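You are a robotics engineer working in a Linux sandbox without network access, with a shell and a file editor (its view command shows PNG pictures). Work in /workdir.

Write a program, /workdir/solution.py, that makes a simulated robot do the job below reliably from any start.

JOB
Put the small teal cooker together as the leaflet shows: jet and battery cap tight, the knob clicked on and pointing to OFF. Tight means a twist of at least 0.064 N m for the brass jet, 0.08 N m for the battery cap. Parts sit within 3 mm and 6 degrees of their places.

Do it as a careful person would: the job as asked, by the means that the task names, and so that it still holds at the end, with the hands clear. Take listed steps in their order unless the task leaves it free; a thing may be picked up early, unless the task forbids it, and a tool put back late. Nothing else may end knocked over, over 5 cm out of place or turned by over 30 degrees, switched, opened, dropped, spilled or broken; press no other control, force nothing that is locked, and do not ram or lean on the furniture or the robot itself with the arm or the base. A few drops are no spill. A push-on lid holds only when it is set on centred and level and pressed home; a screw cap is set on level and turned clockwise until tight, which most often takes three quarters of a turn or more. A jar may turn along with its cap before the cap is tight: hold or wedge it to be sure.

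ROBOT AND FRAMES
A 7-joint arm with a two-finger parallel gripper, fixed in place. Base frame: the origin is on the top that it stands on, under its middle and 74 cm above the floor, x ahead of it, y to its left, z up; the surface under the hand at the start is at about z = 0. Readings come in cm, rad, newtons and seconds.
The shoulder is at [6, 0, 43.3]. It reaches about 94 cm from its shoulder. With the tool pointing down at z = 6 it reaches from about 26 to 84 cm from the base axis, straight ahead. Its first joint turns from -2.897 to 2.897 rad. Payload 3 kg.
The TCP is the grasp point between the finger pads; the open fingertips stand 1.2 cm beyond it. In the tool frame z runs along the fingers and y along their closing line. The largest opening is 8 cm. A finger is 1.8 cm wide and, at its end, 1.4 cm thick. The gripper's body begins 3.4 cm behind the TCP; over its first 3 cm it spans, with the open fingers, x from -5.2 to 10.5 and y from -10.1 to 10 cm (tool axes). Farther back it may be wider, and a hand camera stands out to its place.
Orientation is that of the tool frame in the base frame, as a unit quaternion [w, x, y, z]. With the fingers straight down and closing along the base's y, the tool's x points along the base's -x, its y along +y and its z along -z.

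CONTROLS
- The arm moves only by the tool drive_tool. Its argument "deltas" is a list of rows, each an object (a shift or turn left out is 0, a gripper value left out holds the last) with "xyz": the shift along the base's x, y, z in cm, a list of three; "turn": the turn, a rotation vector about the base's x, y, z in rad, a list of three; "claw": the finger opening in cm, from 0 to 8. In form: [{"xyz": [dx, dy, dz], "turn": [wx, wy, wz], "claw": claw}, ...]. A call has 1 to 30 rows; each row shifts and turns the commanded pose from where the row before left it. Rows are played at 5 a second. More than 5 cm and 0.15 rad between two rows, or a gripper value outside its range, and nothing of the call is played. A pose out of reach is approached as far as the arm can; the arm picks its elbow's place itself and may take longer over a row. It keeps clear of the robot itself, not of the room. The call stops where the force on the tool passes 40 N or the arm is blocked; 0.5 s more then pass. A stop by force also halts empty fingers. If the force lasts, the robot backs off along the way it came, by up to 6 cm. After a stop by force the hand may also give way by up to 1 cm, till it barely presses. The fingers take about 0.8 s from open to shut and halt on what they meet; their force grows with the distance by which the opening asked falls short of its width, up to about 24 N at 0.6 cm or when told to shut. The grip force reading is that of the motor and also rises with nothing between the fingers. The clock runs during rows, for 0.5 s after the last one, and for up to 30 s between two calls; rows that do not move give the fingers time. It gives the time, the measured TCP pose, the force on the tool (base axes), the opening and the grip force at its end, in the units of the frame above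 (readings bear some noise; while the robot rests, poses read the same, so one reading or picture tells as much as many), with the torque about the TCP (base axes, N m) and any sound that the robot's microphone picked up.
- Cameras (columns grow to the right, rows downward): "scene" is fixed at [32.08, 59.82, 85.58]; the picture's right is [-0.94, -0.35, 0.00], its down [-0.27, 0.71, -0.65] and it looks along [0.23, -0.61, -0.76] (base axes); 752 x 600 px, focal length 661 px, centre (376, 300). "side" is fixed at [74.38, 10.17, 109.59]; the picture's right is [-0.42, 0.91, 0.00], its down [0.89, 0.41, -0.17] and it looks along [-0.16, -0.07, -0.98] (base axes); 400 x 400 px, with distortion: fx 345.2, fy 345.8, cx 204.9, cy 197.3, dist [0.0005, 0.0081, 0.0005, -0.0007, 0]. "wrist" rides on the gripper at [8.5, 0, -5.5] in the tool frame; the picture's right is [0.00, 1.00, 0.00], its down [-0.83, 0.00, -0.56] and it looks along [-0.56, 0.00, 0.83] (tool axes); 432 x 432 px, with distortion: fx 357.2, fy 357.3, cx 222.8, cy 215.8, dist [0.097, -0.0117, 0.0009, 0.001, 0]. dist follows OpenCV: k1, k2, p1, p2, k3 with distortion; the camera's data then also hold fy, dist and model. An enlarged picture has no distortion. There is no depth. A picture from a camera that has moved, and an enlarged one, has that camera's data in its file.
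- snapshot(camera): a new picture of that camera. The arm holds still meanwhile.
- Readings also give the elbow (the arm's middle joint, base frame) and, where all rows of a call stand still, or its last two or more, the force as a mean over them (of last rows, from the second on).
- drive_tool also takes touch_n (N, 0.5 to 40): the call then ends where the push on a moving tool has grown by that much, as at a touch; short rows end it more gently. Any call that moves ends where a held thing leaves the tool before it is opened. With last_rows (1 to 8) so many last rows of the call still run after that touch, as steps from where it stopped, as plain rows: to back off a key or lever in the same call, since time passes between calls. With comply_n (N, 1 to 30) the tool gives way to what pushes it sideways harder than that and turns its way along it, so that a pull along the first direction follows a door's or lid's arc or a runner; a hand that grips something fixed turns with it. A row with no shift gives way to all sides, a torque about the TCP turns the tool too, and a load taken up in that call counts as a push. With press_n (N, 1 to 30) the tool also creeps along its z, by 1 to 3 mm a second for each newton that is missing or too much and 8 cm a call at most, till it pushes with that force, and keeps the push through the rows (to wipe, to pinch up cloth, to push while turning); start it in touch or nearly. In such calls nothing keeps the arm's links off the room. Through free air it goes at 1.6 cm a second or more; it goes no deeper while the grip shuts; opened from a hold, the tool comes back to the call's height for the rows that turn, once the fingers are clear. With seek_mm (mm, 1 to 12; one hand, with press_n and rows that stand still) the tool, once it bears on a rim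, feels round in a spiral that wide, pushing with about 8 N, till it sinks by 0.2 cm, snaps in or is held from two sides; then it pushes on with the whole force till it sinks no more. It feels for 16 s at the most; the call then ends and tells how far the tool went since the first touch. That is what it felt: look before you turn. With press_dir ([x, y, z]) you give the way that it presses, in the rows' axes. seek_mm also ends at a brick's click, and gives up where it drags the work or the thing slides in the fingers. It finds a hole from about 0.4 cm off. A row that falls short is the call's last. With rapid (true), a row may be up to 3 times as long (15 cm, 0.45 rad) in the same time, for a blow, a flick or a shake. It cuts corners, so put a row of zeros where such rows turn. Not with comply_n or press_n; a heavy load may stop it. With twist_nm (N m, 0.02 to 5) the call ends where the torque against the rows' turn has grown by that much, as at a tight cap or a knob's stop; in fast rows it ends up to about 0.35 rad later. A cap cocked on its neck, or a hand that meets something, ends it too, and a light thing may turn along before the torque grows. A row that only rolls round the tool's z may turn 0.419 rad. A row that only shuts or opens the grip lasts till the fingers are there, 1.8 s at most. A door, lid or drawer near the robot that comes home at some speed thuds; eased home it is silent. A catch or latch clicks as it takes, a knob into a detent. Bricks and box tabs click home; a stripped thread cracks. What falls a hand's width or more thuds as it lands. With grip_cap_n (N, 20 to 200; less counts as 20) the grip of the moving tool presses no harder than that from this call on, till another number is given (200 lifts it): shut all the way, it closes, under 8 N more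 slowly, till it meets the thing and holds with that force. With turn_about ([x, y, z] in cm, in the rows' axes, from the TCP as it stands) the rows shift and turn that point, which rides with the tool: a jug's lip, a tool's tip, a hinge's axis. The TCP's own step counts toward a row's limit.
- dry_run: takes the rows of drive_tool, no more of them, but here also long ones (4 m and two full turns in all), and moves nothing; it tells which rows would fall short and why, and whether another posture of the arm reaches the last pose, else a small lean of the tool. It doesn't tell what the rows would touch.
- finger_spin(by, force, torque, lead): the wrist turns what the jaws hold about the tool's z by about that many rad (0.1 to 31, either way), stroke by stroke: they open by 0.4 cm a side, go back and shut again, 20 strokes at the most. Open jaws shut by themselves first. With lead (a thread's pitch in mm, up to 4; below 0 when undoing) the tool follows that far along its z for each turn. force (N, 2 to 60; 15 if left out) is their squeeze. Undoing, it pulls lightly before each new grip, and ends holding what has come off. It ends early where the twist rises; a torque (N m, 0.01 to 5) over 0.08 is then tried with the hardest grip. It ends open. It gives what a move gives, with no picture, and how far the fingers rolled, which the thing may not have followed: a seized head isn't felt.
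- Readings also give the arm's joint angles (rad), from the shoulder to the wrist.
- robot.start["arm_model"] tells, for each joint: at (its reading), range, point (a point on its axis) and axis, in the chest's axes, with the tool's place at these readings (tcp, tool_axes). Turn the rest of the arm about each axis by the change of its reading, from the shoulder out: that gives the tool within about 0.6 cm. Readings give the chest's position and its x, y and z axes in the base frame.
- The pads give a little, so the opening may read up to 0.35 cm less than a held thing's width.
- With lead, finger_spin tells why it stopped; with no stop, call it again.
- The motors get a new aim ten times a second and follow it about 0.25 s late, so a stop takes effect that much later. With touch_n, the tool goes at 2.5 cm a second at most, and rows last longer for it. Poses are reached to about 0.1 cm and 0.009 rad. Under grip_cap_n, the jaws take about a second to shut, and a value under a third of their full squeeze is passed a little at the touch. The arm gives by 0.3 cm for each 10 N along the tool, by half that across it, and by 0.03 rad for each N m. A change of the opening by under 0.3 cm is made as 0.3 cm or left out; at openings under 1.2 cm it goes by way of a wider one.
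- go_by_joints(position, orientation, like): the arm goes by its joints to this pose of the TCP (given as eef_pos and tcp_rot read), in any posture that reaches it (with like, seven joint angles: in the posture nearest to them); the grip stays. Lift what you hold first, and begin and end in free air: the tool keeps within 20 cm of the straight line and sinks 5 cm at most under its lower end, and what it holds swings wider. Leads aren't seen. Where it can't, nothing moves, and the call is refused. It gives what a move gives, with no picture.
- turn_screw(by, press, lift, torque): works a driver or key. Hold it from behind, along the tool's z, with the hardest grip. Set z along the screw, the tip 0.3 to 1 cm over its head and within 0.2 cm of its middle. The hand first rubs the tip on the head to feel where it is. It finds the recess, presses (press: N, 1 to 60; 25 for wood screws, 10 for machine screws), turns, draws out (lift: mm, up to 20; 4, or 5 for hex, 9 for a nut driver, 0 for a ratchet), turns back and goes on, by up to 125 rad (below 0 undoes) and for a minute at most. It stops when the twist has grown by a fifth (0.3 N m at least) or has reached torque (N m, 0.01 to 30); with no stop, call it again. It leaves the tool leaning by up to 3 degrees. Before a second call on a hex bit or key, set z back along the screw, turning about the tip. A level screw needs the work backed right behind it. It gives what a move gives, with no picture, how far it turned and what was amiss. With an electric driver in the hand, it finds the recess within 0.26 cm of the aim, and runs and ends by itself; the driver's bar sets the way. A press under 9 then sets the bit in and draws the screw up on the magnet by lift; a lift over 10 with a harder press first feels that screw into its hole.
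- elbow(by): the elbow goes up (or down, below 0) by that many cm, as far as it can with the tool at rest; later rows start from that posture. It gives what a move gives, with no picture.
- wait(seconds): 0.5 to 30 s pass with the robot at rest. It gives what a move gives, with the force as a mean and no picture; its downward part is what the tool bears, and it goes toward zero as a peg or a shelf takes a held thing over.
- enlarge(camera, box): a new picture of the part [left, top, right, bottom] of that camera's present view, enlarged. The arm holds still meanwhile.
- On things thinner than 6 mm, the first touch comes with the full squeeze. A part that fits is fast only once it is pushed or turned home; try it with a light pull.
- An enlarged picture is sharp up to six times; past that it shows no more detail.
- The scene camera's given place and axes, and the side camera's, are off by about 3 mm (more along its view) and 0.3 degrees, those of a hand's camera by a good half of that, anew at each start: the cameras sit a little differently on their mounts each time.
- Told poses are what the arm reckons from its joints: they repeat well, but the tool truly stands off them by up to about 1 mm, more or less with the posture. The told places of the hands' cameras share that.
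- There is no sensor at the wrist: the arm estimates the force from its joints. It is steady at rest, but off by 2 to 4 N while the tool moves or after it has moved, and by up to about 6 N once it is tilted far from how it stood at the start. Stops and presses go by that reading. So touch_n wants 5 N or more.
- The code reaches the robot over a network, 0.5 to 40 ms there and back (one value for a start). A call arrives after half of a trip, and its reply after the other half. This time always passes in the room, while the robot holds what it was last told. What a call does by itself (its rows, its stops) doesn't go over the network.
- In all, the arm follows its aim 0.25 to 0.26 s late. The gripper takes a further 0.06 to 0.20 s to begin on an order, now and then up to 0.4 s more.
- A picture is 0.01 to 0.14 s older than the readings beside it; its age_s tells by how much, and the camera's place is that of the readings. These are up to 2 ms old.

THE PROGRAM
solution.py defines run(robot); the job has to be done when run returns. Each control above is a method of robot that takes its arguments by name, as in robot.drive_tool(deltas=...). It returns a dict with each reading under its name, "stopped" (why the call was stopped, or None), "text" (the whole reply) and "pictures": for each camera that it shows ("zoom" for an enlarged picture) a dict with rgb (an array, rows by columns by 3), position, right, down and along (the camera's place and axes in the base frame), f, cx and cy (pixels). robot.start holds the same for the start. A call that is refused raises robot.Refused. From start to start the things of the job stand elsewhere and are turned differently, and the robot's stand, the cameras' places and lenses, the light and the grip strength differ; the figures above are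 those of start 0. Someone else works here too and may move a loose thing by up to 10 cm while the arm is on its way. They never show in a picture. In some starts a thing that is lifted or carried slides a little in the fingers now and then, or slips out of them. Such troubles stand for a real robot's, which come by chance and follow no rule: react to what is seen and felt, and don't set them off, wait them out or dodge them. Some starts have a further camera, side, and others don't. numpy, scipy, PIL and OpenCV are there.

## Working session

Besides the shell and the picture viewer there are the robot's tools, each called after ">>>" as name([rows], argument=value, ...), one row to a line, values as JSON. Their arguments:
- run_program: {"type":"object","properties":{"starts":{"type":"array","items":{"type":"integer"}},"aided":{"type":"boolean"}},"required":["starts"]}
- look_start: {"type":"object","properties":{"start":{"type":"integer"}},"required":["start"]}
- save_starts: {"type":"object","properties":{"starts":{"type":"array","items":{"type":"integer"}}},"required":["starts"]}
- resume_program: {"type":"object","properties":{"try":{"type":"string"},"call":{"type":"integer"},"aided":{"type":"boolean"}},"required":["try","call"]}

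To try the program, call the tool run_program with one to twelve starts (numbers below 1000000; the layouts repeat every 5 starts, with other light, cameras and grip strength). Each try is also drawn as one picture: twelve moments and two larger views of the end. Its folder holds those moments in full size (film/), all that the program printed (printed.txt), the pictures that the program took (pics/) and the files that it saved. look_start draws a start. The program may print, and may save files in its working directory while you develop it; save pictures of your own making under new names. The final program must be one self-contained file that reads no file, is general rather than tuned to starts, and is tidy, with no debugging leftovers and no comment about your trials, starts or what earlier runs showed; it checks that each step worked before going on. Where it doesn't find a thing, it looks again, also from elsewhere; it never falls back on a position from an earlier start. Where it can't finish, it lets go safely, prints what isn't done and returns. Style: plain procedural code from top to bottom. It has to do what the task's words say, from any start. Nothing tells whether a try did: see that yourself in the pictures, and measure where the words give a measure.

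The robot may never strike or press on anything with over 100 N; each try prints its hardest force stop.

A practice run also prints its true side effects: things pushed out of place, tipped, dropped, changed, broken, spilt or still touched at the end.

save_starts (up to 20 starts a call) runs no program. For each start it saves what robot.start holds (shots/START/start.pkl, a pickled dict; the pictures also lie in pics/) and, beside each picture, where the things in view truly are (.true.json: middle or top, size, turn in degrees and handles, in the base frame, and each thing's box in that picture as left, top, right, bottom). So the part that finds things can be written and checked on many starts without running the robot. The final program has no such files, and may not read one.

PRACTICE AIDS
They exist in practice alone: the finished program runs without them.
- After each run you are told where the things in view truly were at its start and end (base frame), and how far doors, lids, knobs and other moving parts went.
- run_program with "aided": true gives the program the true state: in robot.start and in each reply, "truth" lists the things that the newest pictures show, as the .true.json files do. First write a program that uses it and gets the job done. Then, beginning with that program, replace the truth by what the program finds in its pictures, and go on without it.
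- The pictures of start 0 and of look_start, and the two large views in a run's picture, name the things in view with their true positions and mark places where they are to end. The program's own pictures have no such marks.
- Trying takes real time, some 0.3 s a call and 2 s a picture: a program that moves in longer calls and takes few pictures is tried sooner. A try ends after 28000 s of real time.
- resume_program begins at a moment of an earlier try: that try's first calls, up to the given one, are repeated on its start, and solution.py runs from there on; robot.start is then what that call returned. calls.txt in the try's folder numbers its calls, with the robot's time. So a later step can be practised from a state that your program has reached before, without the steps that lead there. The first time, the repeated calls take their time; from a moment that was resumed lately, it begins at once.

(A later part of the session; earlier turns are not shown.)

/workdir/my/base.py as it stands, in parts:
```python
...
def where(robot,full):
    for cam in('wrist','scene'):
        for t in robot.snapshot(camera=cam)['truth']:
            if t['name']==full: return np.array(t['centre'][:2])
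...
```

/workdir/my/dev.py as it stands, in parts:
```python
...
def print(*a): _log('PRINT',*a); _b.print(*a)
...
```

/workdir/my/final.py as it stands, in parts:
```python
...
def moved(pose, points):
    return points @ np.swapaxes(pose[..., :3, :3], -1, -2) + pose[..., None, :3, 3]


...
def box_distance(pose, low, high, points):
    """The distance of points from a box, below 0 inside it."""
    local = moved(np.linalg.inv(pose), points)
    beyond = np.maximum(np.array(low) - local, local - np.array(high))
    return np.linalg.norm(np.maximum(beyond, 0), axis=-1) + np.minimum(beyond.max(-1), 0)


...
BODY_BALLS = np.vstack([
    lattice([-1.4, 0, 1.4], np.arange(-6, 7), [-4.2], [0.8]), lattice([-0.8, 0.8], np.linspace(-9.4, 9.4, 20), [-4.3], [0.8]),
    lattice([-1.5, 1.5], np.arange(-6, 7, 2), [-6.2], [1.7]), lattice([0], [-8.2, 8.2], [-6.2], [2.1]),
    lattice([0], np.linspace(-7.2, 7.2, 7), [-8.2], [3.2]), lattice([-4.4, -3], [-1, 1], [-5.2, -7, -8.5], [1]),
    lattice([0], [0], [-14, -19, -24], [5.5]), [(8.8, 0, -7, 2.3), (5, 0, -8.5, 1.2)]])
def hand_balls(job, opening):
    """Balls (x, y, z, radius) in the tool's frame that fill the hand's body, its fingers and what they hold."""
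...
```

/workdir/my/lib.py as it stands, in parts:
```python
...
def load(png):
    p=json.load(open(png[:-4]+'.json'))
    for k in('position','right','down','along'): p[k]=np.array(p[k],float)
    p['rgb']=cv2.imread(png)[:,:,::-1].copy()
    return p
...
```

```bash
cd /workdir && cat src/e_look.py src/f_steps.py
```

```text
# ---------------------------------------------------------------------------------------------- looking

GOOD_FIT = 0.3
EYE_ANGLE = 34


def camera_pose(picture):
    pose = shift(*picture['position'])
    pose[:3, :3] = np.column_stack([picture['right'], picture['down'], picture['along']])
    return pose


def make_view(job, picture, pose, tool):
    """A picture with its camera, and the boxes of the robot that may hide things in it."""
    half = job.opening / 2
    screens = [job.boxes['plate'], (tool, (-2.4, -10.2, -11), (2.4, 10.2, -3.5))]
    for side in (tool, tool @ turn(z=180)):
        screens += [(side, (-1, half - 0.05, -1.2), (1, half + 1.5, 1.25)), (side, (-1.1, half + 0.5, -3.6), (1.1, half + 2.7, -1))]
    return SimpleNamespace(rgb=picture['rgb'], pose=pose, f=picture['f'], fields={}, screens=screens,
                           centre=np.array([picture['cx'], picture['cy']]), size=np.array(picture['rgb'].shape[1::-1]))


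def look(job, point=None, radius=0.0, camera='wrist'):
    """A new picture, enlarged round a point where one is given."""
    whole = job.robot.start['pictures'][camera]
    size = np.array(whole['rgb'].shape[1::-1])
    middle, half = size / 2, size / 2
    if point is not None:
        pose = job.tool @ job.eye if camera == 'wrist' else camera_pose(whole)
        depth = max((point - place_of(pose)) @ pose[:3, 2], 1)
        half = size / size.min() * np.clip(radius / depth * whole['f'], size.min() / 12, size.min() / 2)
        middle = np.clip(project(make_view(job, whole, pose, job.tool), point), half, size - half)
    box = np.round(np.r_[middle - half, middle + half]).astype(int).tolist()
    picture = job.robot.enlarge(camera=camera, box=box)['pictures']['zoom']
    return make_view(job, picture, camera_pose(picture) @ (job.mount if camera == 'wrist' else np.eye(4)), job.tool)


def neighbours(job, name, pose):
    return [(SHAPES[other], place) for other, place in job.things.items()
            if other != name and apart(pose, place) < SHAPES[name].radius + SHAPES[other].radius + 8]


def middle_of(name, pose):
    return moved(pose, np.array([[0, 0, SHAPES[name].height / 2]]))[0]


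def extent(name):
    return np.hypot(SHAPES[name].radius, SHAPES[name].height / 2)


def measure(job, name, guess, reach, frame=None, least=GOOD_FIT):
    """The pose of a thing near a guess, from a new picture of the hand's camera, or None where it isn't seen."""
    view = look(job, middle_of(name, guess), 1.1 * extent(name) + max(reach[:3]))
    pose, score = fit(view, name, guess, reach, neighbours(job, name, guess), frame)
    return pose if score > least else None


def drawn_towards(job, name, pose, expected):
    """A measured pose, slid along the line of sight towards the expected one as far as its distance is unsure."""
    sight = middle_of(name, pose) - place_of(job.tool @ job.eye)
    gap = middle_of(name, expected) - middle_of(name, pose)
    return shift(*sight * np.clip(gap @ sight / (sight @ sight), -0.02, 0.02)) @ pose


def inward(job, point):
    """The heading from a point towards the arm's first joint."""
    return np.degrees(np.arctan2(*(job.arm.points[0] - point)[1::-1]))


def move_to_view(job, point, distance, yaw=0, lean=EYE_ANGLE):
    """Put the hand's camera at a distance from a point, with the tool as near to this yaw and lean as will do."""
    options = lattice(np.arange(-180, 180, 20), [0, 17, EYE_ANGLE, 48], [1, 1.2])
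    tools = np.array([shift(*point) @ tool_axes(inward(job, point) + yaw + swing, slant)
                      @ shift(*-place_of(job.eye) - scale * distance * job.eye[:3, 2]) for swing, slant, scale in options])
    costs = strain(job.arm, tools) + np.abs(options - [0, lean, 1]) @ [0.01, 0.02, 4]
    costs[clearance(job, tools, job.opening) < 2] = np.inf
    travel_to_best(job, tools[:, None], costs)


def ground_points(view, pixels, z):
    rays = np.column_stack([(pixels - view.centre) / view.f, np.ones(len(pixels))]) @ view.pose[:3, :3].T
    return place_of(view.pose) + rays * ((z - view.pose[2, 3]) / np.minimum(rays[:, 2:], -0.05))


def cooker_guesses(job, view):
    """Poses at which the deck's outline best covers a teal patch of the picture."""
    cells = lattice(np.arange(-90.0, 100), np.arange(-95.0, 95), [DECK])
    colours = sample(cv2.GaussianBlur(view.rgb, (0, 0), 1.5), project(view, cells)).astype(np.float32)
    red, green, blue = colours.T
    teal = np.clip(((green + blue) / 2 - red) / (green + 12) * 4 - 0.2, 0, 1) * (green > 0.85 * blue)
    around = lattice(np.arange(-27.0, 28), np.arange(-27.0, 28), [0.5])
    best = []
    for yaw in range(0, 180, 5):
        gaps = box_distance(turn(z=yaw), (-12.5, -14.5, -99), (12.5, 14.5, 99), around)
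        deck, border = gaps < 0, (gaps > 1) & (gaps < 7)
        kernel = (deck / deck.sum() - 0.8 * border / border.sum()).reshape(55, 55)
        scores = cv2.filter2D(teal.reshape(190, 190), -1, kernel).ravel()
        scores *= np.abs(np.linalg.norm(cells[:, :2] - job.arm.points[0][:2], axis=1) - 52) < 28
        best.append((scores.max(), *cells[scores.argmax(), :2], yaw))
    score, x, y, yaw = max(best)
    return [shift(x, y) @ turn(z=yaw + flip) @ shift(y=3) for flip in (0, 180)] if score > 0.15 else []


def spot_cooker(job):
    """The cooker's rough pose from the first camera that shows it, or None."""
    for camera in ('scene', 'side', 'wrist'):
        guesses = cooker_guesses(job, look(job, camera=camera)) if camera in job.robot.start['pictures'] else []
        if guesses:
            view = look(job, moved(guesses[0], np.array([[0, -3, DECK]]))[0], 23, camera)
            pose, score = max((fit(view, 'cooker', guess, [2.5, 2.5, 0.3, 0.2, 0.2, 8]) for guess in guesses),
                              key=lambda result: result[1])
            if score > GOOD_FIT:
                return level(pose)
    return None


def put_cooker(job, pose):
    """Note the cooker's pose, which its features and the parts fitted to it share."""
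    change = pose @ np.linalg.inv(job.things.get('cooker', pose))
    job.things.update({name: change @ job.things[name] for name in job.done})
    job.things.update({name: pose @ place for name, place in FEATURES.items()}, cooker=pose)
    job.boxes['cooker'] = (pose, (-12.5, -17.5, 0), (12.5, 11.5, DECK))
    job.boxes.setdefault('leaflet', (pose @ shift(y=13) @ turn(x=-36), (-26, 0, 0), (26, 14, 33)))
    job.boxes.setdefault('wall', (pose, (-99, 40, 0), (99, 99, 99)))


def topmost(job, site, feature):
    return ([feature] + [name for name in job.done if PARTS[name].site == site and name != 'pot rest'])[-1]


def swing_aside(job, angle):
    """Take the arm out of the cameras' way by turning it gently about its first joint."""
    hub = shift(*job.arm.points[0])
    start = shift(z=max(0, 38 - job.tool[2, 3])) @ job.tool
    go_straight(job, start)
    follow(job, np.array([hub @ turn(z=part) @ np.linalg.inv(hub) @ start for part in np.linspace(0, angle, 15)]), touch_n=12)


def find_cooker(job):
    """Find the cooker from afar, then take its pose from above by the things on its three sites."""
    for swing in (0, 25, -50, 75):
        if swing:
            swing_aside(job, swing)
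        pose = spot_cooker(job)
        if pose is None:
            continue
        put_cooker(job, shift(z=-pose[2, 3]) @ pose)
        move_to_view(job, moved(pose, np.array([[0, -7, DECK]]))[0], 30)
        sites = {BURNER: 'boss', VALVE: 'stem', IGNITER: 'battery tube'}
        names = [topmost(job, site, feature) for site, feature in sites.items()]
        seen = [measure(job, name, job.things[name], [1.8, 1.8, 0.02, 0.1, 0.1, 0]) for name in names]
        if all(place is not None for place in seen):
            ours, theirs = np.array(list(sites)) @ [1, 1j], np.array([place[:2, 3] for place in seen]) @ [1, 1j]
            yaw = np.angle(np.vdot(ours - ours.mean(), theirs - theirs.mean()))
            origins = theirs - ours * np.exp(1j * yaw)
            if np.abs(origins - origins.mean()).max() < 0.3:
                put_cooker(job, shift(origins.mean().real, origins.mean().imag) @ turn(z=np.degrees(yaw)))
                return
    raise Setback('the cooker was not found')


def calibrate_camera(job):
    """Find how far the hand's camera sits off its told place, from views of the burner's boss from four sides."""
    axes, places = [], []
    for yaw, lean in ((0, 30), (-90, 0), (50, 0), (140, 0)):
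        move_to_view(job, place_of(job.things['boss']), 16, yaw, lean)
        pose = measure(job, 'boss', job.things['boss'], [0.7, 0.7, 0.4, 0.1, 0.1, 0])
        if pose is None:
            raise Setback('the boss was not seen')
        axes.append((job.tool @ job.eye)[:3, :3])
        places.append(place_of(pose))
    matrix = np.vstack([np.hstack([np.eye(3), -axis]) for axis in axes] + [[0, 0, 0.5, 0, 0, 0]])
    values = np.r_[np.ravel(places), 0.5 * FEATURES['boss'][2, 3]]
    answer = np.linalg.lstsq(matrix, values, rcond=None)[0]
    if np.abs(matrix @ answer - values).max() > 0.2:
        raise Setback('the views of the boss disagree')
    job.mount = job.mount @ shift(*answer[3:])
    put_cooker(job, shift(*answer[:2]) @ turn(z=heading(job.things['cooker'])))


def unscreened(view):
    """A view as it would be without the robot in the way and without a border."""
    return SimpleNamespace(**{**vars(view), 'screens': [], 'centre': view.centre + 1000, 'size': view.size + 2000})


def oddness(view, name, pose):
    """What is taken off a fit's score where the part's top face doesn't show the colour of its material."""
    radius, z, tone = TOP_FACES[name]
    face, ground = (np.median(sample(view.rgb, project(view, moved(pose, ring_points(*ring, 40)))), 0)
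                    for ring in ((radius, z), (SHAPES[name].radius + 0.8, 0)))
    warmth, lightness = (face[0] - face[2]) / (face[0] + face[2] + 10), face.sum() / (ground.sum() + 1)
    is_right = {'golden': warmth > 0.25, 'grey': warmth < 0.25, 'light': warmth < 0.25 and lightness > 0.7,
                'dark': warmth < 0.25 and lightness < 0.9}[tone]
    return 0.0 if is_right else 0.2


def overlaps(name, points, things):
    """Whether a part at these points would lie in one of the given things."""
    hits = np.zeros(len(points), bool)
    for other, place in things.items():
        small, large = sorted(SHAPES[thing].radius for thing in (name, other))
        distances = np.linalg.norm(points[:, :2] - place[:2, 3], axis=1)
        hits |= np.abs(distances - large + 0.5) < small if 'pot rest' in (name, other) else distances < 0.8 * small + large
    return hits


def likely_places(job, view, name, taken):
    """The free places in a wide picture at which a part's round edges find the most support."""
    shape = SHAPES[name]
    axis = np.arange(4, view.rgb.shape[0] - 3, 2.5)
    pixels = lattice(axis, axis)
    points, on_deck = ground_points(view, pixels, 1.0), ground_points(view, pixels, DECK)
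    over_cooker = box_distance(*job.boxes['cooker'], on_deck) < 0.01
    points[over_cooker] = on_deck[over_cooker]
    poses = offsets(np.hstack([points, 0 * points]))
    tiles = (4 * pixels // view.rgb.shape[0]) @ [4, 1]
    scores = np.zeros(len(poses))
    for tile in np.unique(tiles):
        seen = in_sight(unscreened(view), shape, shift(*np.median(points[tiles == tile], 0)))
        few = np.flatnonzero(seen & ~(shape.is_straight & (shape.period > 60)))
        few = few[::len(few) // 50 + 1]
        scores[tiles == tile] = support(view, poses[tiles == tile], shape.points[few], shape.tangents[few], 1.6)
    scores[overlaps(name, points, taken)] = 0
    peaks = np.flatnonzero(scores == maximum_filter(scores.reshape(len(axis), -1), 9).ravel())
    peaks = peaks[np.argsort(-scores[peaks])][:20]
    scores = scores[peaks] - [oddness(view, name, pose) for pose in poses[peaks]]
    return [poses[peaks[index]] for index in np.argsort(-scores)[:3] if scores[index] > 0.1]


def identify(view, name, guess, reach):
    """A part's pose near a guess, its score less what speaks against it, and the number of its points in sight."""
    pose, score = fit(view, name, guess, [reach, reach, 0.05, 0.1, 0.1, 180 * bool(SHAPES[name].period)])
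    seen, whole = (in_sight(sight, SHAPES[name], pose).sum() for sight in (view, unscreened(view)))
    return level(pose), score * min(1, 1.25 * seen / whole) - oddness(view, name, pose), seen


def search(job, point, distance, yaw=0):
    """Look at the ground round a point and note the parts that lie there.

    Where fits compete for a place, the one wins that explains the most edges. Small parts come last, on the
    places that are left.
    """
    move_to_view(job, point, distance, yaw)
    view = look(job)
    taken = {name: job.things[name] for name in job.done + ['stem', 'battery tube']}
    loose = [name for name in PARTS if name not in (*job.done, job.held)
             and not (name in job.things and not in_sight(view, SHAPES[name], job.things[name]).any())]
    for are_small, least in ((False, 0.35), (True, 0.17)):
        fits = [(name, *identify(view, name, guess, 0.3)) for name in loose if (SHAPES[name].radius < 1) == are_small
                for guess in likely_places(job, view, name, taken)]
        for name, pose, score, _ in sorted(fits, key=lambda entry: (least - 0.1 - entry[2]) * entry[3]):
            if score < least or name in taken or overlaps(name, place_of(pose)[None], taken)[0]:
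                continue
            if name not in job.things or apart(pose, job.things[name]) > 0.5:
                pose, score, _ = identify(look(job, middle_of(name, pose), 1.1 * extent(name) + 1), name, pose, 0.4)
                if score < GOOD_FIT:
                    continue
                job.things[name] = pose
            taken[name] = job.things[name]


def find_parts(job, wanted):
    """Search until the wanted parts are found: where they were last seen, beside the cooker, then farther round."""
    cooker = job.things['cooker']
    views = [(job.last_seen[name], distance, yaw) for name in wanted if name in job.last_seen
             for distance, yaw in ((30, 0), (40, 70))]
    places = [(28, -3), (-28, -3), (30, 7), (-28, -12), (0, -4), (40, -6), (-40, -3), (18, -14), (-18, 6), (0, -22)]
    views += [(cooker @ shift(x, y), 36, yaw) for yaw in (0, 70) for x, y in places]
    for pose, distance, yaw in views:
        if all(name in job.things for name in wanted):
            return
        try:
            search(job, np.r_[pose[:2, 3], 1.0], distance, yaw)
        except Setback as setback:
            print(f'One view is left out: {setback}.')


# ---------------------------------------------------------------------------------------------- handling

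def spins(period):
    """Turns about the z axis in steps of a period, or in small steps where any turn will do."""
    return np.array([turn(z=angle) for angle in np.arange(0, 360, period or 10)])


def twist_reach(name):
    """How far a part's turn about its axis is searched when it is looked at again, in degrees."""
    return {0: 0, 60: 30, 90: 45, 360: 12}[SHAPES[name].period]


def grip_on(name, lean, tips):
    """The tool's pose in a part's frame while it holds the part."""
    corner = 1.2 * np.cos(np.radians(lean)) + 0.9 * np.sin(np.radians(lean))
    return shift(PARTS[name].offset, 0, tips + corner) @ tool_axes(0, lean)


def seat_of(job, name):
    """The pose at which a part comes to rest on the cooker, with its x towards the back, where OFF is."""
    return job.things['cooker'] @ shift(*PARTS[name].site, PARTS[name].seat) @ turn(z=90)


def things_under(job, pose):
    """The things that a pose lies on or in."""
    names = [name for name, place in job.things.items() if apart(place, pose) < 1]
    return names + [name for name, box in job.boxes.items() if name in ('cooker', 'holder')
                    and box_distance(*box, place_of(pose)[None])[0] < 0.1]


def hover_over(job, name, leans):
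    """Go to a pose just short of the best grip on a part. Returns the tool's pose for that grip."""
    part, period = PARTS[name], SHAPES[name].period
    options = [(spin @ grip_on(name, lean, tips), 0.03 * lean + 3 * (tips - part.tips[0]))
               for spin in spins(period * part.has_flats) for lean in leans for tips in part.tips]
    grips, costs = map(np.array, zip(*options))
    tools = job.things[name] @ grips
    choices = np.stack([backed_off(tools), tools, shift(z=1.5) @ tools], 1)
    gaps = np.min([clearance(job, choices[:, k], job.opening, things_under(job, job.things[name])) for k in range(3)], 0)
    costs += strain(job.arm, tools) + strain(job.arm, choices[:, 0]) + 2 * np.maximum(0, 1.5 - gaps)
    if period == 360:
        costs += strain(job.arm, seat_of(job, name) @ grips)
    return tools[travel_to_best(job, choices, np.where(gaps > 0, costs, np.inf))]


def backed_off(tools):
    """Poses from which the hand comes to low grips, and to which it draws back: behind and above them."""
    ahead = tools[..., :3, 2] * [1, 1, 0]
    behind = tools @ shift(z=-4)
    behind[..., :3, 3] += [0, 0, 1.5] - 2 * ahead
    return behind


def get_clear(job):
    """Lift the hand off its work: straight up, or backwards where the robot's stand is in the way."""
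    below = [pose[2, 3] + SHAPES[name].height for name, pose in job.things.items()
             if name not in ('cooker', job.held) and apart(pose, job.tool) < SHAPES[name].radius + 3]
    lowest = job.things[job.held][2, 3] if job.held else job.tool[2, 3] - 1.5
    raised = shift(z=np.clip(max(below + [4]) + 1.5 - lowest, 0, 12)) @ job.tool
    balls = hand_balls(job, job.opening)[len(BODY_BALLS):]
    rising = moved(line(job.tool, raised, [0.3, 0.6, 1]), balls[:, :3])
    if lowest > 5 or (box_distance(*job.boxes['plate'], rising) - balls[:, 3]).min() > 2:
        go_straight(job, raised)
        return
    behind = backed_off(job.tool)
    if job.held:
        go_straight(job, shift(z=max(0, 2.45 - lowest)) @ job.tool)
    go_straight(job, shift(*place_of(behind - job.tool) * [0.4, 0.4, 0.1]) @ job.tool)
    go_straight(job, behind)


def reach_for(job, name, leans):
    """Bring the open jaws round a part, and make sure that it lies between them."""
    set_jaws(job, PARTS[name].width + PLAY)
    goal = hover_over(job, name, leans)
    for reach, least in ((0.8, GOOD_FIT), (0.5, 0.22), (0.4, 0.22), (0.4, 0.22)):
        before = job.things[name]
        pose = measure(job, name, before, [reach, reach, 0.005, 0.1, 0.1, twist_reach(name)], least=least)
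        if pose is None:
            break
        job.things[name] = level(pose)
        change = level(pose) @ np.linalg.inv(before) if PARTS[name].has_flats else shift(*place_of(pose - before))
        goal = change @ goal
        if is_near(job.tool, goal, 0.2, 5):
            return
        if not is_near(job.tool, goal, 4, 180):
            go_straight(job, goal @ shift(z=-3.3))
        feel_towards(job, goal, 0.4)
    get_clear(job)
    lose(job, name)
    raise Setback(f'the {name} is not where it was seen')


def pick_up(job, name):
    reach_for(job, name, PARTS[name].leans)
    set_jaws(job, 0)
    if abs(job.opening - PARTS[name].width) > 0.25:
        set_jaws(job, PARTS[name].width + PLAY)
        get_clear(job)
        lose(job, name)
        raise Setback(f'the jaws did not close on the {name} as they should')
    job.held, job.taken_at = name, job.tool
    job.grip = np.linalg.inv(job.tool) @ job.things[name]
    job.grip[1, 3] = 0
    if name == 'battery':
        job.boxes.setdefault('holder', (job.things[name], (-1.2, -1.2, 0), (1.2, 1.2, 1.2)))
    get_clear(job)


def measure_grip(job):
    """See where the held part sits along the jaws' line, whether it has slid in the fingers, and how far."""
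    name, expected = job.held, job.things[job.held]
    twist = 0.5 if PARTS[name].has_flats else min(twist_reach(name), 4)
    for reach in ([0.3, 0.15, 0.3, 0.5, 4, twist], [0.9, 0.07, 1.2, 0.5, 24, min(twist, 1)]):
        pose = measure(job, name, expected, reach, level(job.tool))
        if pose is not None:
            grip = np.linalg.inv(job.tool) @ drawn_towards(job, name, pose, expected)
            job.grip = shift(y=grip[1, 3] - job.grip[1, 3]) @ job.grip
            if not is_near(grip, job.grip, 0.1, 2):
                job.grip = grip
            job.things[name] = job.tool @ job.grip
            return
    raise Setback(f'the {name} is not seen clearly in the fingers')


def peeking_offset(job, guide, above):
    """The shift of the tool, from a pose above the site, that shows the camera most of the guide."""
    best = (-np.inf, None)
    for back, up in lattice([-3, -1.5, 0, 1.5, 3, 4.5, 6], [0, 2, 4]):
        tool = shift(*level(above)[:3, :3] @ [-back, 0, up]) @ above
        view = make_view(job, job.robot.start['pictures']['wrist'], tool @ job.eye, tool)
        others = [(SHAPES[name], job.things[name]) for name in job.done if name != guide]
        share = in_sight(view, SHAPES[guide], job.things[guide], [*others, (SHAPES[job.held], tool @ job.grip)]).mean()
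        best = max(best, (share - 0.012 * (abs(back) + up), np.linalg.inv(above) @ tool), key=lambda pair: pair[0])
    return best[1]


def carry_to_cooker(job, name):
    """Bring the held part over its place. Returns its seat as measured there, and the lift that clears the site."""
    part = PARTS[name]
    seats = seat_of(job, name) @ spins(0 if name == 'jet' else SHAPES[name].period)
    top = max(pose[2, 3] + SHAPES[other].height for other, pose in job.things.items()
              if other not in (name, 'cooker', 'boss') and apart(pose, seats[0]) < 1) if job.done else part.entry
    lift = shift(z=max(top, DECK) + 0.9 - part.seat)
    held_from = np.linalg.inv(job.grip)
    peek = peeking_offset(job, part.guide, lift @ seats[0] @ held_from)
    choices = np.stack([lift @ seats @ held_from @ peek, lift @ seats @ held_from,
                        shift(z=max(0, part.entry - 2.5 - part.seat)) @ seats @ held_from], 1)
    gaps = np.minimum(clearance(job, choices[:, 0], job.opening),
                      clearance(job, choices[:, 2], job.opening + PLAY, things_under(job, seats[0])))
    costs = strain(job.arm, choices[:, 0]) + strain(job.arm, choices[:, 2]) + 2 * np.maximum(0, 1.5 - gaps)
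    seat = seats[travel_to_best(job, choices, np.where(gaps > 0, costs, np.inf))]
    guide = measure(job, part.guide, job.things[part.guide], [0.5, 0.5, 0.05, 0.1, 0.1, 0])
    if guide is None:
        job.cooker_in_doubt = True
        raise Setback(f'the {part.guide} is not where it was seen')
    return shift(*(guide - seat)[:2, 3]) @ seat, lift


def set_down(job, name):
    """Lower the held part onto its place until it bears, let it go and see how it lies.

    Where it bears too high, the tool feels round for the way in.
    """
    part = PARTS[name]
    seat, lift = carry_to_cooker(job, name)
    measure_grip(job)
    for _ in range(3):
        goal = seat @ np.linalg.inv(job.grip)
        go_straight(job, lift @ goal)
        feel_towards(job, shift(z=part.entry + 0.4 - part.seat) @ goal, 0.3)
        feel_towards(job, shift(z=-0.5) @ goal, 0.13)
        measure_grip(job)
        if job.things[name][2, 3] > part.release:
            take_in(job, job.robot.drive_tool(deltas=[{}] * 5, press_n=10, seek_mm=4, press_dir=[0, 0, -1]))
            measure_grip(job)
        if job.things[name][2, 3] < part.release:
            job.held = None
            set_jaws(job, part.width + PLAY)
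            inspect(job, name, seat)
            return
        get_clear(job)
        measure_grip(job)
    job.cooker_in_doubt = True
    raise Setback(f'the {name} does not go into its place')


def inspect(job, name, expected):
    """Draw the open hand back and measure how a part lies, from a second side where it seems amiss."""
    get_clear(job)
    middle = middle_of(name, expected)
    for swing in (0, 80):
        move_to_view(job, middle, 12 + 2 * extent(name), heading(job.tool) - inward(job, middle) + swing, 0)
        pose = measure(job, name, expected, [0.5, 0.5, 0.7, 5, 5, twist_reach(name)], least=0.4)
        if pose is not None:
            job.things[name] = drawn_towards(job, name, pose, expected)
            if lies_in_place(job, name, expected[2, 3] + 0.2):
                return
    if pose is None:
        lose(job, name)
        raise Setback(f'the {name} is not seen in its place')


def lies_in_place(job, name, highest):
    """Whether a part was last seen centred, level and rightly turned on its site, no higher than given."""
    if name not in job.things or job.held == name:
        return False
    pose, period = np.linalg.inv(seat_of(job, name)) @ job.things[name], SHAPES[name].period
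    twist = (heading(pose) + period / 2) % period - period / 2 if period >= 90 else 0
    return (apart(pose, np.eye(4)) < 0.27 and tilt(pose) < 4.5 and abs(twist) < 4.5
            and PARTS[name].end - 0.25 < job.things[name][2, 3] < highest)


def screw_home(job, name):
    """Turn a part that sits on its thread clockwise until the twist has risen to its torque."""
    part = PARTS[name]
    reach_for(job, name, leans=(0,))
    for _ in range(5):
        reply = take_in(job, job.robot.finger_spin(by=20, force=15, torque=part.torque, lead=part.pitch))
        if reply['stopped']:
            break
    set_jaws(job, part.width + PLAY)
    inspect(job, name, shift(z=part.end - job.things[name][2, 3]) @ job.things[name])
    if 'torque asked for' not in str(reply['stopped']):
        raise Setback(f'the {name} did not come tight')


def click_home(job, name):
    """Press on the knob with the shut fingertips, a little harder each time, until it snaps onto its stem."""
    knob = job.things[name]
    set_jaws(job, 0)
    tools = np.array([level(knob) @ shift(z=SHAPES[name].height + 1.2) @ tool_axes(yaw) for yaw in (0, 180)])
    choices = np.stack([shift(z=2) @ tools, tools], 1)
    goal = tools[travel_to_best(job, choices, strain(job.arm, tools))]
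    go_straight(job, shift(z=0.7) @ goal)
    feel_towards(job, shift(z=-0.6) @ goal, 0.13)
    depth, snapped = 0.0, False
    while not snapped and job.push < 32 and depth < 2:
        depth += 0.15
        snapped = 'snap' in take_in(job, job.robot.drive_tool(deltas=[{'xyz': [0, 0, -0.15]}]))['text']
    take_in(job, job.robot.drive_tool(deltas=[{'xyz': [0, 0, (depth + 0.5) / 3]}] * 3))
    set_jaws(job, 5)
    inspect(job, name, knob)
    if not snapped:
        raise Setback(f'the {name} did not click')


def fit_part(job, name):
    """One step of the leaflet, taken up at whatever stage it has reached."""
    part = PARTS[name]
    if job.cooker_in_doubt:
        put_back(job)
        find_cooker(job)
        job.cooker_in_doubt = False
    if name not in job.things:
        find_parts(job, [name])
        if name not in job.things:
            raise Setback(f'the {name} was not found')
    if not lies_in_place(job, name, part.seat + 0.2):
        if job.held is None:
            pick_up(job, name)
        set_down(job, name)
        if not lies_in_place(job, name, part.seat + 0.2):
            raise Setback(f'the {name} does not lie as it should')
    if part.pitch:
        screw_home(job, name)
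    if name == 'knob':
        click_home(job, name)
    if not lies_in_place(job, name, part.end + 0.2):
        raise Setback(f'the {name} is not home')
    job.done.append(name)


def persist(job, step, *arguments, tries=7):
    """Try a step until it works. Returns whether it did."""
    for attempt in range(tries):
        try:
            if attempt:
                get_clear(job)
            step(job, *arguments)
            return True
        except (Setback, job.robot.Refused) as setback:
            print(f'Setback: {setback}.')
    return False


def put_back(job):
    """Set a part that is still held down where it was taken."""
    if job.held:
        goal = job.taken_at
        travel_to_best(job, [[backed_off(goal)]], [0])
        go_straight(job, shift(z=1.5) @ goal)
        feel_towards(job, goal, 0.13)
        width, job.held = PARTS[job.held].width, None
        set_jaws(job, width + PLAY)
        get_clear(job)


def begin(robot):
    """The state of the job at its start."""
    model, chest = robot.start['arm_model'], np.array(robot.start['chest position'])
    tool = shift(*(chest + model['tcp']))
    tool[:3, :3] = Rotation.from_matrix(np.transpose(model['tool_axes'])).as_matrix()
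    low, high = np.transpose(model['range'])
    arm = SimpleNamespace(at=np.array(model['at']), low=low, high=high, points=chest + model['point'], tool=tool,
                          axes=model['axis'] / np.linalg.norm(model['axis'], axis=1, keepdims=True))
    plate = (shift(*arm.points[0] - [0, 0, 33.3]), (-30, -12.5, -3), (8.7, 21.5, 0))
    job = SimpleNamespace(robot=robot, arm=arm, boxes={'plate': plate}, things={}, last_seen={}, done=[], held=None,
                          grip=None, taken_at=None, mount=np.eye(4), cooker_in_doubt=False)
    take_in(job, robot.start)
    job.eye = np.linalg.inv(job.tool) @ camera_pose(robot.start['pictures']['wrist'])
    return job


def run(robot):
    job = begin(robot)
    if persist(job, find_cooker, tries=2) and persist(job, calibrate_camera, tries=3):
        find_parts(job, list(PARTS))
        for name in PARTS:
            if not persist(job, fit_part, name):
                break
            print(f'The {name} is in place.')
    persist(job, put_back, tries=2)
    persist(job, get_clear, tries=1)
    missing = [name for name in PARTS if name not in job.done]
    print(f'Not done: {", ".join(missing)}.' if missing else 'The cooker is put together.')
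```

```bash
cd /workdir && cat my/x7.py my/build.sh my/x4.py my/dev.py my/sl.sh my/ed.py; python3 - <<'E'
import pickle,numpy as np
for s in (1,3):
    L,job=pickle.load(open(f'runs/029_start{s}/dry.pkl','rb'))
    print(s,len(L),{k:np.round(v[:3,3],1).tolist() for k,v in job['things'].items() if 'batt' in k} if 'things' in job else job.keys())
    ok=[l for l in L if l[5] is not None and 'would fall short' not in l[5]]
    print(len(ok), len([l for l in L if l[5] is not None]))
E
```

```text
def _run(robot):
    job=begin(robot); find_cooker(job); search(job,moved(job.things['cooker'],np.array([[30,7,1.]]))[0],36)
    name='battery'; set_jaws(job,2.55); B=shift(*place_of(job.things[name]))
    travel_to_best(job,[[shift(9,0,9)@B@grip_on(name,55,2)@np.eye(4) if 0 else shift(9,0,9)@B@turn(z=180)@grip_on(name,55,2)]],[0]); out=[]
    for tips in (1.6,2.4,3.5):
        for lean in (45,52,60,66):
            for yaw in range(140,221,10):
                T=B@turn(z=yaw)@grip_on(name,lean,tips); ch=[backed_off(T),T,shift(z=1.45)@T]
                g=clearance(job,ch,2.55,[name]).min(); st=strain(job.arm,ch).max()
                if g<-1.5 or not np.isfinite(st): out.append((tips,lean,yaw,g,st,None,ch)); continue
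                r=job.robot.dry_run(deltas=rows_along(job.aim,ch))
                out.append((tips,lean,yaw,g,st,r['text'],ch))
    _pk.dump((out,{k:v for k,v in vars(job).items() if k!='robot'}),open('dry.pkl','wb'))
cd /workdir; cat src/[a-z]_*.py > my/final.py
if [ "$1" = final ]; then cp my/final.py solution.py; else cat my/final.py my/dev.py $1 > solution.py; fi
python3 -m pyflakes my/final.py 2>/dev/null; python3 -c "import ast;ast.parse(open('solution.py').read())"; wc -l my/final.py

_fp=find_parts; _NF=[0]
def find_parts(job,wanted):
    _fp(job,wanted)
    if any(n not in job.things for n in wanted): raise SystemExit('dev: not found')
_run0=_run
def _run(robot):
    try: _run0(robot)
    except SystemExit as e: print('Not done:',e)
_pr=print
def print(*a):
    _log('PRINT',*a)
    if not str(a[0]).endswith('in place.'): _b.print(str(a[0])[:110])


# ---- dev only
import pickle as _pk, time as _time, builtins as _b, traceback as _tb
_LOG=open('log.txt','a'); _N=[0]; _T=[0.0]; _C=[0]; _TRUTH={}; _JOB=[None]
FULL={'jet':'brass jet','mixing tube':'mixing tube','air collar':'copper air collar','spill dish':'spill dish','burner cup':'burner cup','flame ring':'brass flame ring','burner disc':'black burner disc','battery':'spark battery','battery cap':'battery cap','dial ring':'chrome dial ring','knob':'pointer knob','pot rest':'black pot rest'}
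def _log(*a): _b.print('%d %.0f'%(_C[0],_T[0]),*a,file=_LOG,flush=True)
def print(*a): _log('PRINT',*a); _b.print(*a)
def _f(v,n=2): return '['+' '.join('%.*f'%(n,x) for x in v)+']'
class _Proxy:
    def __init__(s,r): s._r=r; s.start=r.start; s.Refused=r.Refused
    def __getattr__(s,k):
        f=getattr(s._r,k)
        def g(**kw):
            r=f(**kw); _C[0]+=1; _T[0]=r.get('time_s',_T[0])
            for t in r.get('truth',[]): _TRUTH[t['name']]=(_C[0],t)
            if 'eef_pos' in r:
                ex=' '.join(l for l in r['text'].split('\n') if l.startswith(('heard','out of','fingers rolled','strokes','seek','felt','press')))
                _log('.',k,len(kw.get('deltas',[])),'touch' if 'touch_n' in kw else 'SEEK' if 'seek_mm' in kw else '',_f(r['eef_pos']),'F',_f(r['contact_force'],1),'op',r['opening'],'J',_f(r['joint angles']),ex,('STOP '+r['stopped'][:70]) if r['stopped'] else '')
            elif k=='dry_run' and 'would fall short' in r: _log('DRY',r['text'][:150])
            return r
        return g
_fit,_measure,_begin,_look=fit,measure,begin,look
def look(job,*a,**k):
    v=_look(job,*a,**k); _N[0]+=1; v.n=_N[0]; v.call=_C[0]
    _pk.dump(dict(png=cv2.imencode('.png',v.rgb)[1],pose=v.pose,f=v.f,centre=v.centre,screens=v.screens,things=dict(job.things),boxes=dict(job.boxes),held=job.held,tool=job.tool,args=(a,k)),open('v%03d.pkl'%v.n,'wb'))
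    return v
def fit(view,name,guess,reach,others=(),pivot=None):
    t=_time.process_time(); pose,s=_fit(view,name,guess,reach,others,pivot); d=np.linalg.inv(guess)@pose
    who=_tb.extract_stack()[-3].name if _tb.extract_stack()[-2].name=='measure' else 'closeup' if view.f>400 and _tb.extract_stack()[-2].name=='identify' else '-'+_tb.extract_stack()[-2].name
    tr=_TRUTH.get(FULL.get(name)); e=''
    if tr and tr[0]==view.call: e='TRUE err '+_f(place_of(pose)-np.r_[tr[1]['centre'][:2],tr[1]['foot_top_z'][0]])+' tilt %s yaw %s'%(tr[1]['tilt'],tr[1]['yaw'])
    _log('FIT' if who[0]!='-' else 'fit','v%d'%view.n,who,'|'+name+'|','s %.2f'%s,_f(place_of(pose)),'yaw %.1f tilt %.1f'%(heading(pose),tilt(pose)),'d',_f(place_of(d)),'t %.1f'%(_time.process_time()-t),e)
    _pk.dump((view.n,who,name,guess,reach,pivot,pose,s),open('fits.pkl','ab'))
    return pose,s
def _wrap(n):
    f=globals()[n]
    def g(job,*a,**k):
        if n!='measure_grip': _log('>',n,*[x for x in a if isinstance(x,str)])
        if n=='fit_part': _pk.dump({k:v for k,v in vars(job).items() if k!='robot'},open('job_%d.pkl'%_C[0],'wb'))
        _g=job.grip; r=f(job,*a,**k)
        if n=='measure_grip' and job.held:
            tr=_TRUTH.get(FULL[job.held])
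            if tr and tr[0]==_C[0]:
                e=place_of(job.things[job.held])-np.r_[tr[1]['centre'][:2],tr[1]['foot_top_z'][0]]
                _log('HELD' if abs(e).max()>.2 or tr[1]['tilt']>2 or not is_near(job.grip,_g,.2,2) else 'held',job.held,'err',_f(e),'true tilt',tr[1]['tilt'],'est tilt %.1f'%tilt(job.things[job.held]),'change',_f(place_of(np.linalg.inv(_g)@job.grip)))
        if n=='hover_over': _log('GRIP',a[0],'yaw %.0f lean %.0f'%(heading(job.tool),180-tilt(job.tool)))
        if n=='calibrate_camera': _log('MOUNT',_f(place_of(job.mount),3),_f(place_of(job.things['cooker'])),'%.2f'%heading(job.things['cooker']))
        return r
    globals()[n]=g
for _n in 'measure_grip find_cooker calibrate_camera search fit_part hover_over pick_up set_down screw_home click_home put_back'.split(): _wrap(_n)
_run=run
def run(robot):
    t=_time.time()
    try: _run(_Proxy(robot))
    except Exception: _log('CRASH',_tb.format_exc()); raise
    if 'brass jet' in _TRUTH and 'small teal cooker' in _TRUTH:
        o=np.array(_TRUTH['brass jet'][1]['centre']); y=_TRUTH['small teal cooker'][1]['yaw']
        _log('FINAL yaw',y,' '.join('%s(%.1f,%.1f,z%.1f,t%d,y%d)'%(n.split()[-1][:4],*(np.array(t['centre'][:2])-o[:2]),t['centre'][2],t['tilt'],t['yaw']) for n in PARTS for t in [_TRUTH.get(FULL[n],(0,None))[1]] if t))
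    _log('END real %.0f cpu %.0f'%(_time.time()-t,_time.process_time()))
# slides: in-hand errors against truth, setbacks
for d in $(ls -d /workdir/runs/$1*); do echo "== $(basename $d) $(grep END $d/log.txt) seeks $(grep -c SEEK $d/log.txt)"; grep -E "${2:-PRINT (Setback|Not|One)|CRASH|Error|passed its|HELD|FINAL}" $d/log.txt | cut -c1-${C:-400}; done
class E:
    def __init__(s,p): s.p='/workdir/src/'+p; s.s=open(s.p).read()
    def rep(s,a,b):
        assert s.s.count(a)>=1,a
        s.s=s.s.replace(a,b); s.w(); return s
    def cut(s,a,b,new=''):
        i=s.s.index(a); j=s.s.index(b,i) if b else len(s.s)
        s.s=s.s[:i]+new+s.s[j:]; s.w(); return s
    def w(s): open(s.p,'w').write(s.s)
1 108 {'battery tube': [40.2, -47.6, 6.2], 'battery cap': [24.1, -3.0, 1.0], 'battery': [17.3, -3.0, 1.0]}
32 92
3 108 {'battery tube': [62.8, -1.5, 6.2], 'battery cap': [19.9, 17.5, 1.0], 'battery': [14.9, 12.8, 1.0]}
8 62
```

```bash
cd /workdir && python3 - <<'E'
import pickle,numpy as np,collections
for s in (1,3):
    L,job=pickle.load(open(f'runs/029_start{s}/dry.pkl','rb'))
    print('start',s, 'yaws',list(range(140,221,10)))
    for tips in (1.6,2.4,3.5):
        for lean in (45,52,60,66):
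            row=[]
            for l in L:
                if l[0]==tips and l[1]==lean:
                    t=l[5]
                    if t is None: f='-'
                    elif 'would fall short' not in t: f='OK'
                    else:
                        import re
                        f='x'+''.join(sorted(set(re.findall(r'[Rr]ows? (\d)',t))))
                    row.append('%5.1f%-4s'%(l[3],f))
            print(tips,lean,' '.join(row))
    c=collections.Counter(l[5][:260] for l in L if l[5])
    for t,n in c.most_common(4): print(n,t)
E
```

```text
start 1 yaws [140, 150, 160, 170, 180, 190, 200, 210, 220]
1.6 45  -1.7-     -0.8x2    -0.2x2    -0.2x2    -0.2x2    -0.2x2    -0.2x2    -0.8x2    -1.7-   
1.6 52  -1.4x2    -0.4x2    -1.0x3    -1.0x2    -1.0x2    -1.0x2    -1.0x2    -0.4x2    -2.0-   
1.6 60  -1.1x2     0.0x2    -1.0OK    -1.2OK    -1.5OK    -1.2OK    -1.1OK    -0.1x3    -1.7-   
1.6 66  -0.9x2    -0.4OK    -1.1OK    -1.5-     -1.5OK    -1.5-     -1.2OK    -0.4OK    -1.5-   
2.4 45  -1.8-     -0.8x2     0.6x2     0.6x2     0.6x2     0.6x2     0.6x2    -0.8x2    -2.3-   
2.4 52  -1.4x2    -0.4x2    -0.2x2    -0.2x2    -0.2x2    -0.2x2    -0.2x2    -0.4x2    -1.9-   
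2.4 60  -1.1x2     0.0x2    -1.0OK    -1.2OK    -1.2OK    -1.2OK    -1.1OK    -0.1x3    -1.7-   
2.4 66  -0.9x2     0.0OK    -1.1OK    -1.3OK    -1.5OK    -1.3OK    -1.2OK    -0.0OK    -1.5-   
3.5 45  -1.4x2    -0.8x2     0.7x2     1.0x2     1.4x2     1.0x2     0.7x2    -0.8x2    -1.5-   
3.5 52  -1.4x2    -0.4x2     0.7x2     0.9x2     0.9x2     0.9x2     0.7x2    -0.4x2    -1.6-   
3.5 60  -1.1x2     0.0x2    -0.1OK    -0.1OK    -0.1OK    -0.1OK    -0.1OK    -0.1x3    -1.7-   
3.5 66  -0.9x2     0.1x3    -0.9OK    -0.9OK    -0.9OK    -0.9OK    -0.9OK     0.0x3    -1.5-   
32 every row is in reach
3 would fall short: row 2, 3 (row 2: the arm would meet the robot's body; short by 2.4 cm and 0.0 rad; no clear posture reaches the last pose from here; it does with the tool turned by [-0.052, 0.227, 0.14] rad about the base axes)
3 would fall short: row 2, 3 (row 2: the arm would meet the robot's body; short by 0.9 cm and 0.0 rad; no clear posture reaches the last pose from here; it does with the tool turned by [0.0, 0.209, 0.14] rad about the base axes)
3 would fall short: row 2, 3 (row 2: the arm would meet the robot's body; short by 0.4 cm and 0.0 rad; no clear posture reaches the last pose from here; it does with the tool turned by [-0.105, 0.07, 0.227] rad about the base axes)
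start 3 yaws [140, 150, 160, 170, 180, 190, 200, 210, 220]
1.6 45  -3.6-     -2.3-     -1.5-      0.0x2     0.2OK     0.0x3    -0.9x2    -1.9-     -2.7-   
1.6 52  -3.0-     -2.0-     -1.2x2     0.2x3     0.2OK     0.2x3    -0.6x2    -1.7-     -2.4-   
1.6 60  -3.1-     -2.1-     -0.8x2    -0.8OK    -0.6OK     0.2OK    -0.7x2    -1.6-     -2.1-   
1.6 66  -2.9-     -1.7-     -1.2x2    -1.0OK    -0.9OK    -0.4OK    -0.7x2    -1.6-     -2.0-   
2.4 45  -2.8-     -2.3-     -1.5-     -0.5x2    -0.2x3    -0.5x2    -0.9x2    -1.9-     -2.3-   
2.4 52  -3.4-     -2.0-     -1.2x2    -0.4x3    -0.1x3    -0.4x3    -0.7x2    -1.7-     -2.2-   
2.4 60  -3.0-     -1.7-     -0.7x2    -0.3x3     0.0x3    -0.3x3    -0.7x2    -1.4x2    -1.9-   
2.4 66  -2.9-     -2.1-     -0.8x2    -0.8x3    -0.5x3    -0.2x3    -0.7x2    -1.6-     -2.0-   
3.5 45  -2.3-     -2.2-     -1.2x2    -1.1x2    -1.0x2    -1.1x2    -1.1x2    -1.4x2    -2.0-   
3.5 52  -2.3-     -1.8-     -1.2x2    -1.1x2    -1.1x2    -1.1x2    -1.1x2    -1.6-     -2.0-   
3.5 60  -3.1-     -2.1-     -1.1x2    -1.1x2    -1.1x2    -1.1x2    -1.1x2    -1.4x2    -2.1-   
3.5 66  -2.9-     -2.1-     -1.0x2    -1.0x2    -1.0x2    -1.0x2    -1.0x2    -1.2x2    -2.0-   
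8 every row is in reach
4 would fall short: row 2, 3 (row 2: the arm would meet the robot's body; short by 2.9 cm and 0.0 rad; no clear posture reaches the last pose from here)
3 would fall short: row 2, 3 (row 2: the arm would meet the robot's body; short by 2.4 cm and 0.0 rad; no clear posture reaches the last pose from here)
3 would fall short: row 2, 3 (row 2: the arm would meet the robot's body; short by 3.3 cm and 0.0 rad; no clear posture reaches the last pose from here)
```

```bash
cd /workdir && sh my/build.sh final >/dev/null && cat > my/t1.py <<'E'
import pickle,numpy as np,sys
sys.path.insert(0,'/workdir/my')
from final import *
for s in (1,3):
    L,job=pickle.load(open(f'runs/029_start{s}/dry.pkl','rb')); job=SimpleNamespace(**job)
    rows=[]
    for l in L:
        if l[5] is None: continue
        b=hand_balls(job,2.55); c=moved(np.array(l[6]),b[:,:3]); nb=len(BODY_BALLS)
        r=(np.hypot(c[...,0]-job.arm.points[0][0],c[...,1]-job.arm.points[0][1])-b[:,3]); r=np.where(c[...,2]+b[:,3]>10,r,99)
        p=box_distance(*job.boxes['plate'],c)-b[:,3]
        rows.append(('would fall' in l[5],r.min(),p[:,:nb].min(),p[:,nb:].min()))
    rows=np.array(rows)
    print(s,job.arm.points[0])
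    for bad in (0,1):
        q=rows[rows[:,0]==bad]; print('bad' if bad else 'ok',' '.join('%.1f/%.1f/%.1f'%tuple(x[1:]) for x in q[np.argsort(q[:,1])][::1 if not bad else 1][-45:]))
E
python3 my/t1.py
```

```text
1 [5.990e+00 2.000e-02 4.331e+01]
ok 10.8/1.7/1.5 10.8/1.7/0.9 10.8/1.7/0.7 10.9/3.4/1.2 10.9/3.4/1.0 10.9/3.4/1.7 11.0/4.3/1.9 11.0/4.7/1.5 11.0/4.7/1.3 11.0/3.4/1.0 11.0/3.4/1.2 11.0/3.4/1.7 11.0/1.7/0.9 11.0/1.7/1.5 11.0/1.7/0.7 11.5/0.2/1.3 11.5/0.2/0.7 11.8/1.9/1.5 11.8/1.9/0.6 11.8/1.9/0.9 12.0/3.7/1.0 12.0/3.7/1.2 12.1/5.0/1.5 12.1/4.9/1.9 12.1/5.0/1.3 12.1/0.3/1.3 12.1/0.3/0.7 12.2/3.7/1.0 12.2/3.7/1.2 12.2/2.0/1.5 12.2/2.0/0.9 12.2/2.0/0.6
bad 8.2/2.6/1.3 8.3/0.9/1.0 8.3/0.9/0.7 8.3/0.9/1.5 8.5/-0.8/0.4 8.5/-0.8/1.3 8.5/-0.8/0.7 9.4/-0.4/0.4 9.4/-0.4/0.7 9.4/-0.4/1.3 9.4/1.3/0.7 9.4/1.3/1.0 9.4/1.3/1.5 9.4/3.0/1.7 9.4/3.0/1.2 9.4/3.0/1.0 9.4/-1.4/0.5 9.4/-1.4/1.0 9.4/-1.4/0.1 9.5/4.2/1.5 9.5/3.6/2.0 9.5/4.2/1.3 9.5/-0.4/0.7 9.5/-0.4/1.3 9.5/-0.4/0.4 9.5/3.0/1.0 9.5/3.0/1.7 9.5/3.0/1.2 9.5/1.3/0.7 9.5/1.3/1.5 9.5/1.3/1.0 10.6/-0.1/0.4 10.6/-0.1/1.3 10.6/-0.1/0.7 10.9/-1.1/0.5 10.9/-1.1/1.2 10.9/-1.1/0.1 10.9/0.2/0.4 11.0/0.0/1.3 11.0/0.0/0.4 11.0/0.0/0.7 12.0/-0.9/1.2 12.0/-0.9/0.5 12.0/-0.9/0.1 12.1/0.3/0.4
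3 [6.010e+00 1.000e-02 4.328e+01]
ok 11.1/1.0/0.3 11.9/1.3/0.2 12.4/1.8/0.4 12.4/1.3/0.5 12.8/2.3/0.5 13.8/2.6/0.7 14.4/1.2/0.3 15.1/1.4/0.5
bad 9.4/-0.7/-0.1 9.7/-0.5/-0.4 9.7/0.6/-1.1 9.7/0.6/-0.4 10.1/1.0/-1.1 10.3/0.1/0.0 10.3/1.3/-1.0 10.7/-0.5/0.1 10.7/0.6/0.2 11.0/1.3/-1.0 11.0/1.3/-0.2 11.1/1.0/-0.3 11.4/1.8/-0.1 11.4/1.8/-1.1 11.4/1.3/-0.2 11.8/2.3/-1.1 12.1/-1.4/-1.3 12.1/2.6/-1.0 12.2/-0.9/-1.1 12.2/-0.9/-0.5 12.2/-0.9/-0.8 12.4/0.2/-0.5 12.4/0.2/0.0 12.4/0.2/-1.1 12.8/2.3/0.0 13.1/2.6/0.1 13.1/0.7/-0.4 13.1/0.7/-1.1 13.3/0.7/0.2 13.3/-0.6/-0.3 13.3/-0.6/-0.7 13.3/-0.6/-1.1 13.5/1.2/-1.1 13.8/1.4/-1.0 13.9/1.2/-0.3 14.6/-0.3/-0.1 14.6/-0.3/-0.5 14.6/-0.3/-1.1 14.7/1.4/-0.2 14.7/-1.4/-0.7 14.7/-1.4/-1.1 15.4/-0.0/-1.0 15.6/-0.0/0.1 15.6/-0.0/-0.4 15.8/-1.2/-1.1
```

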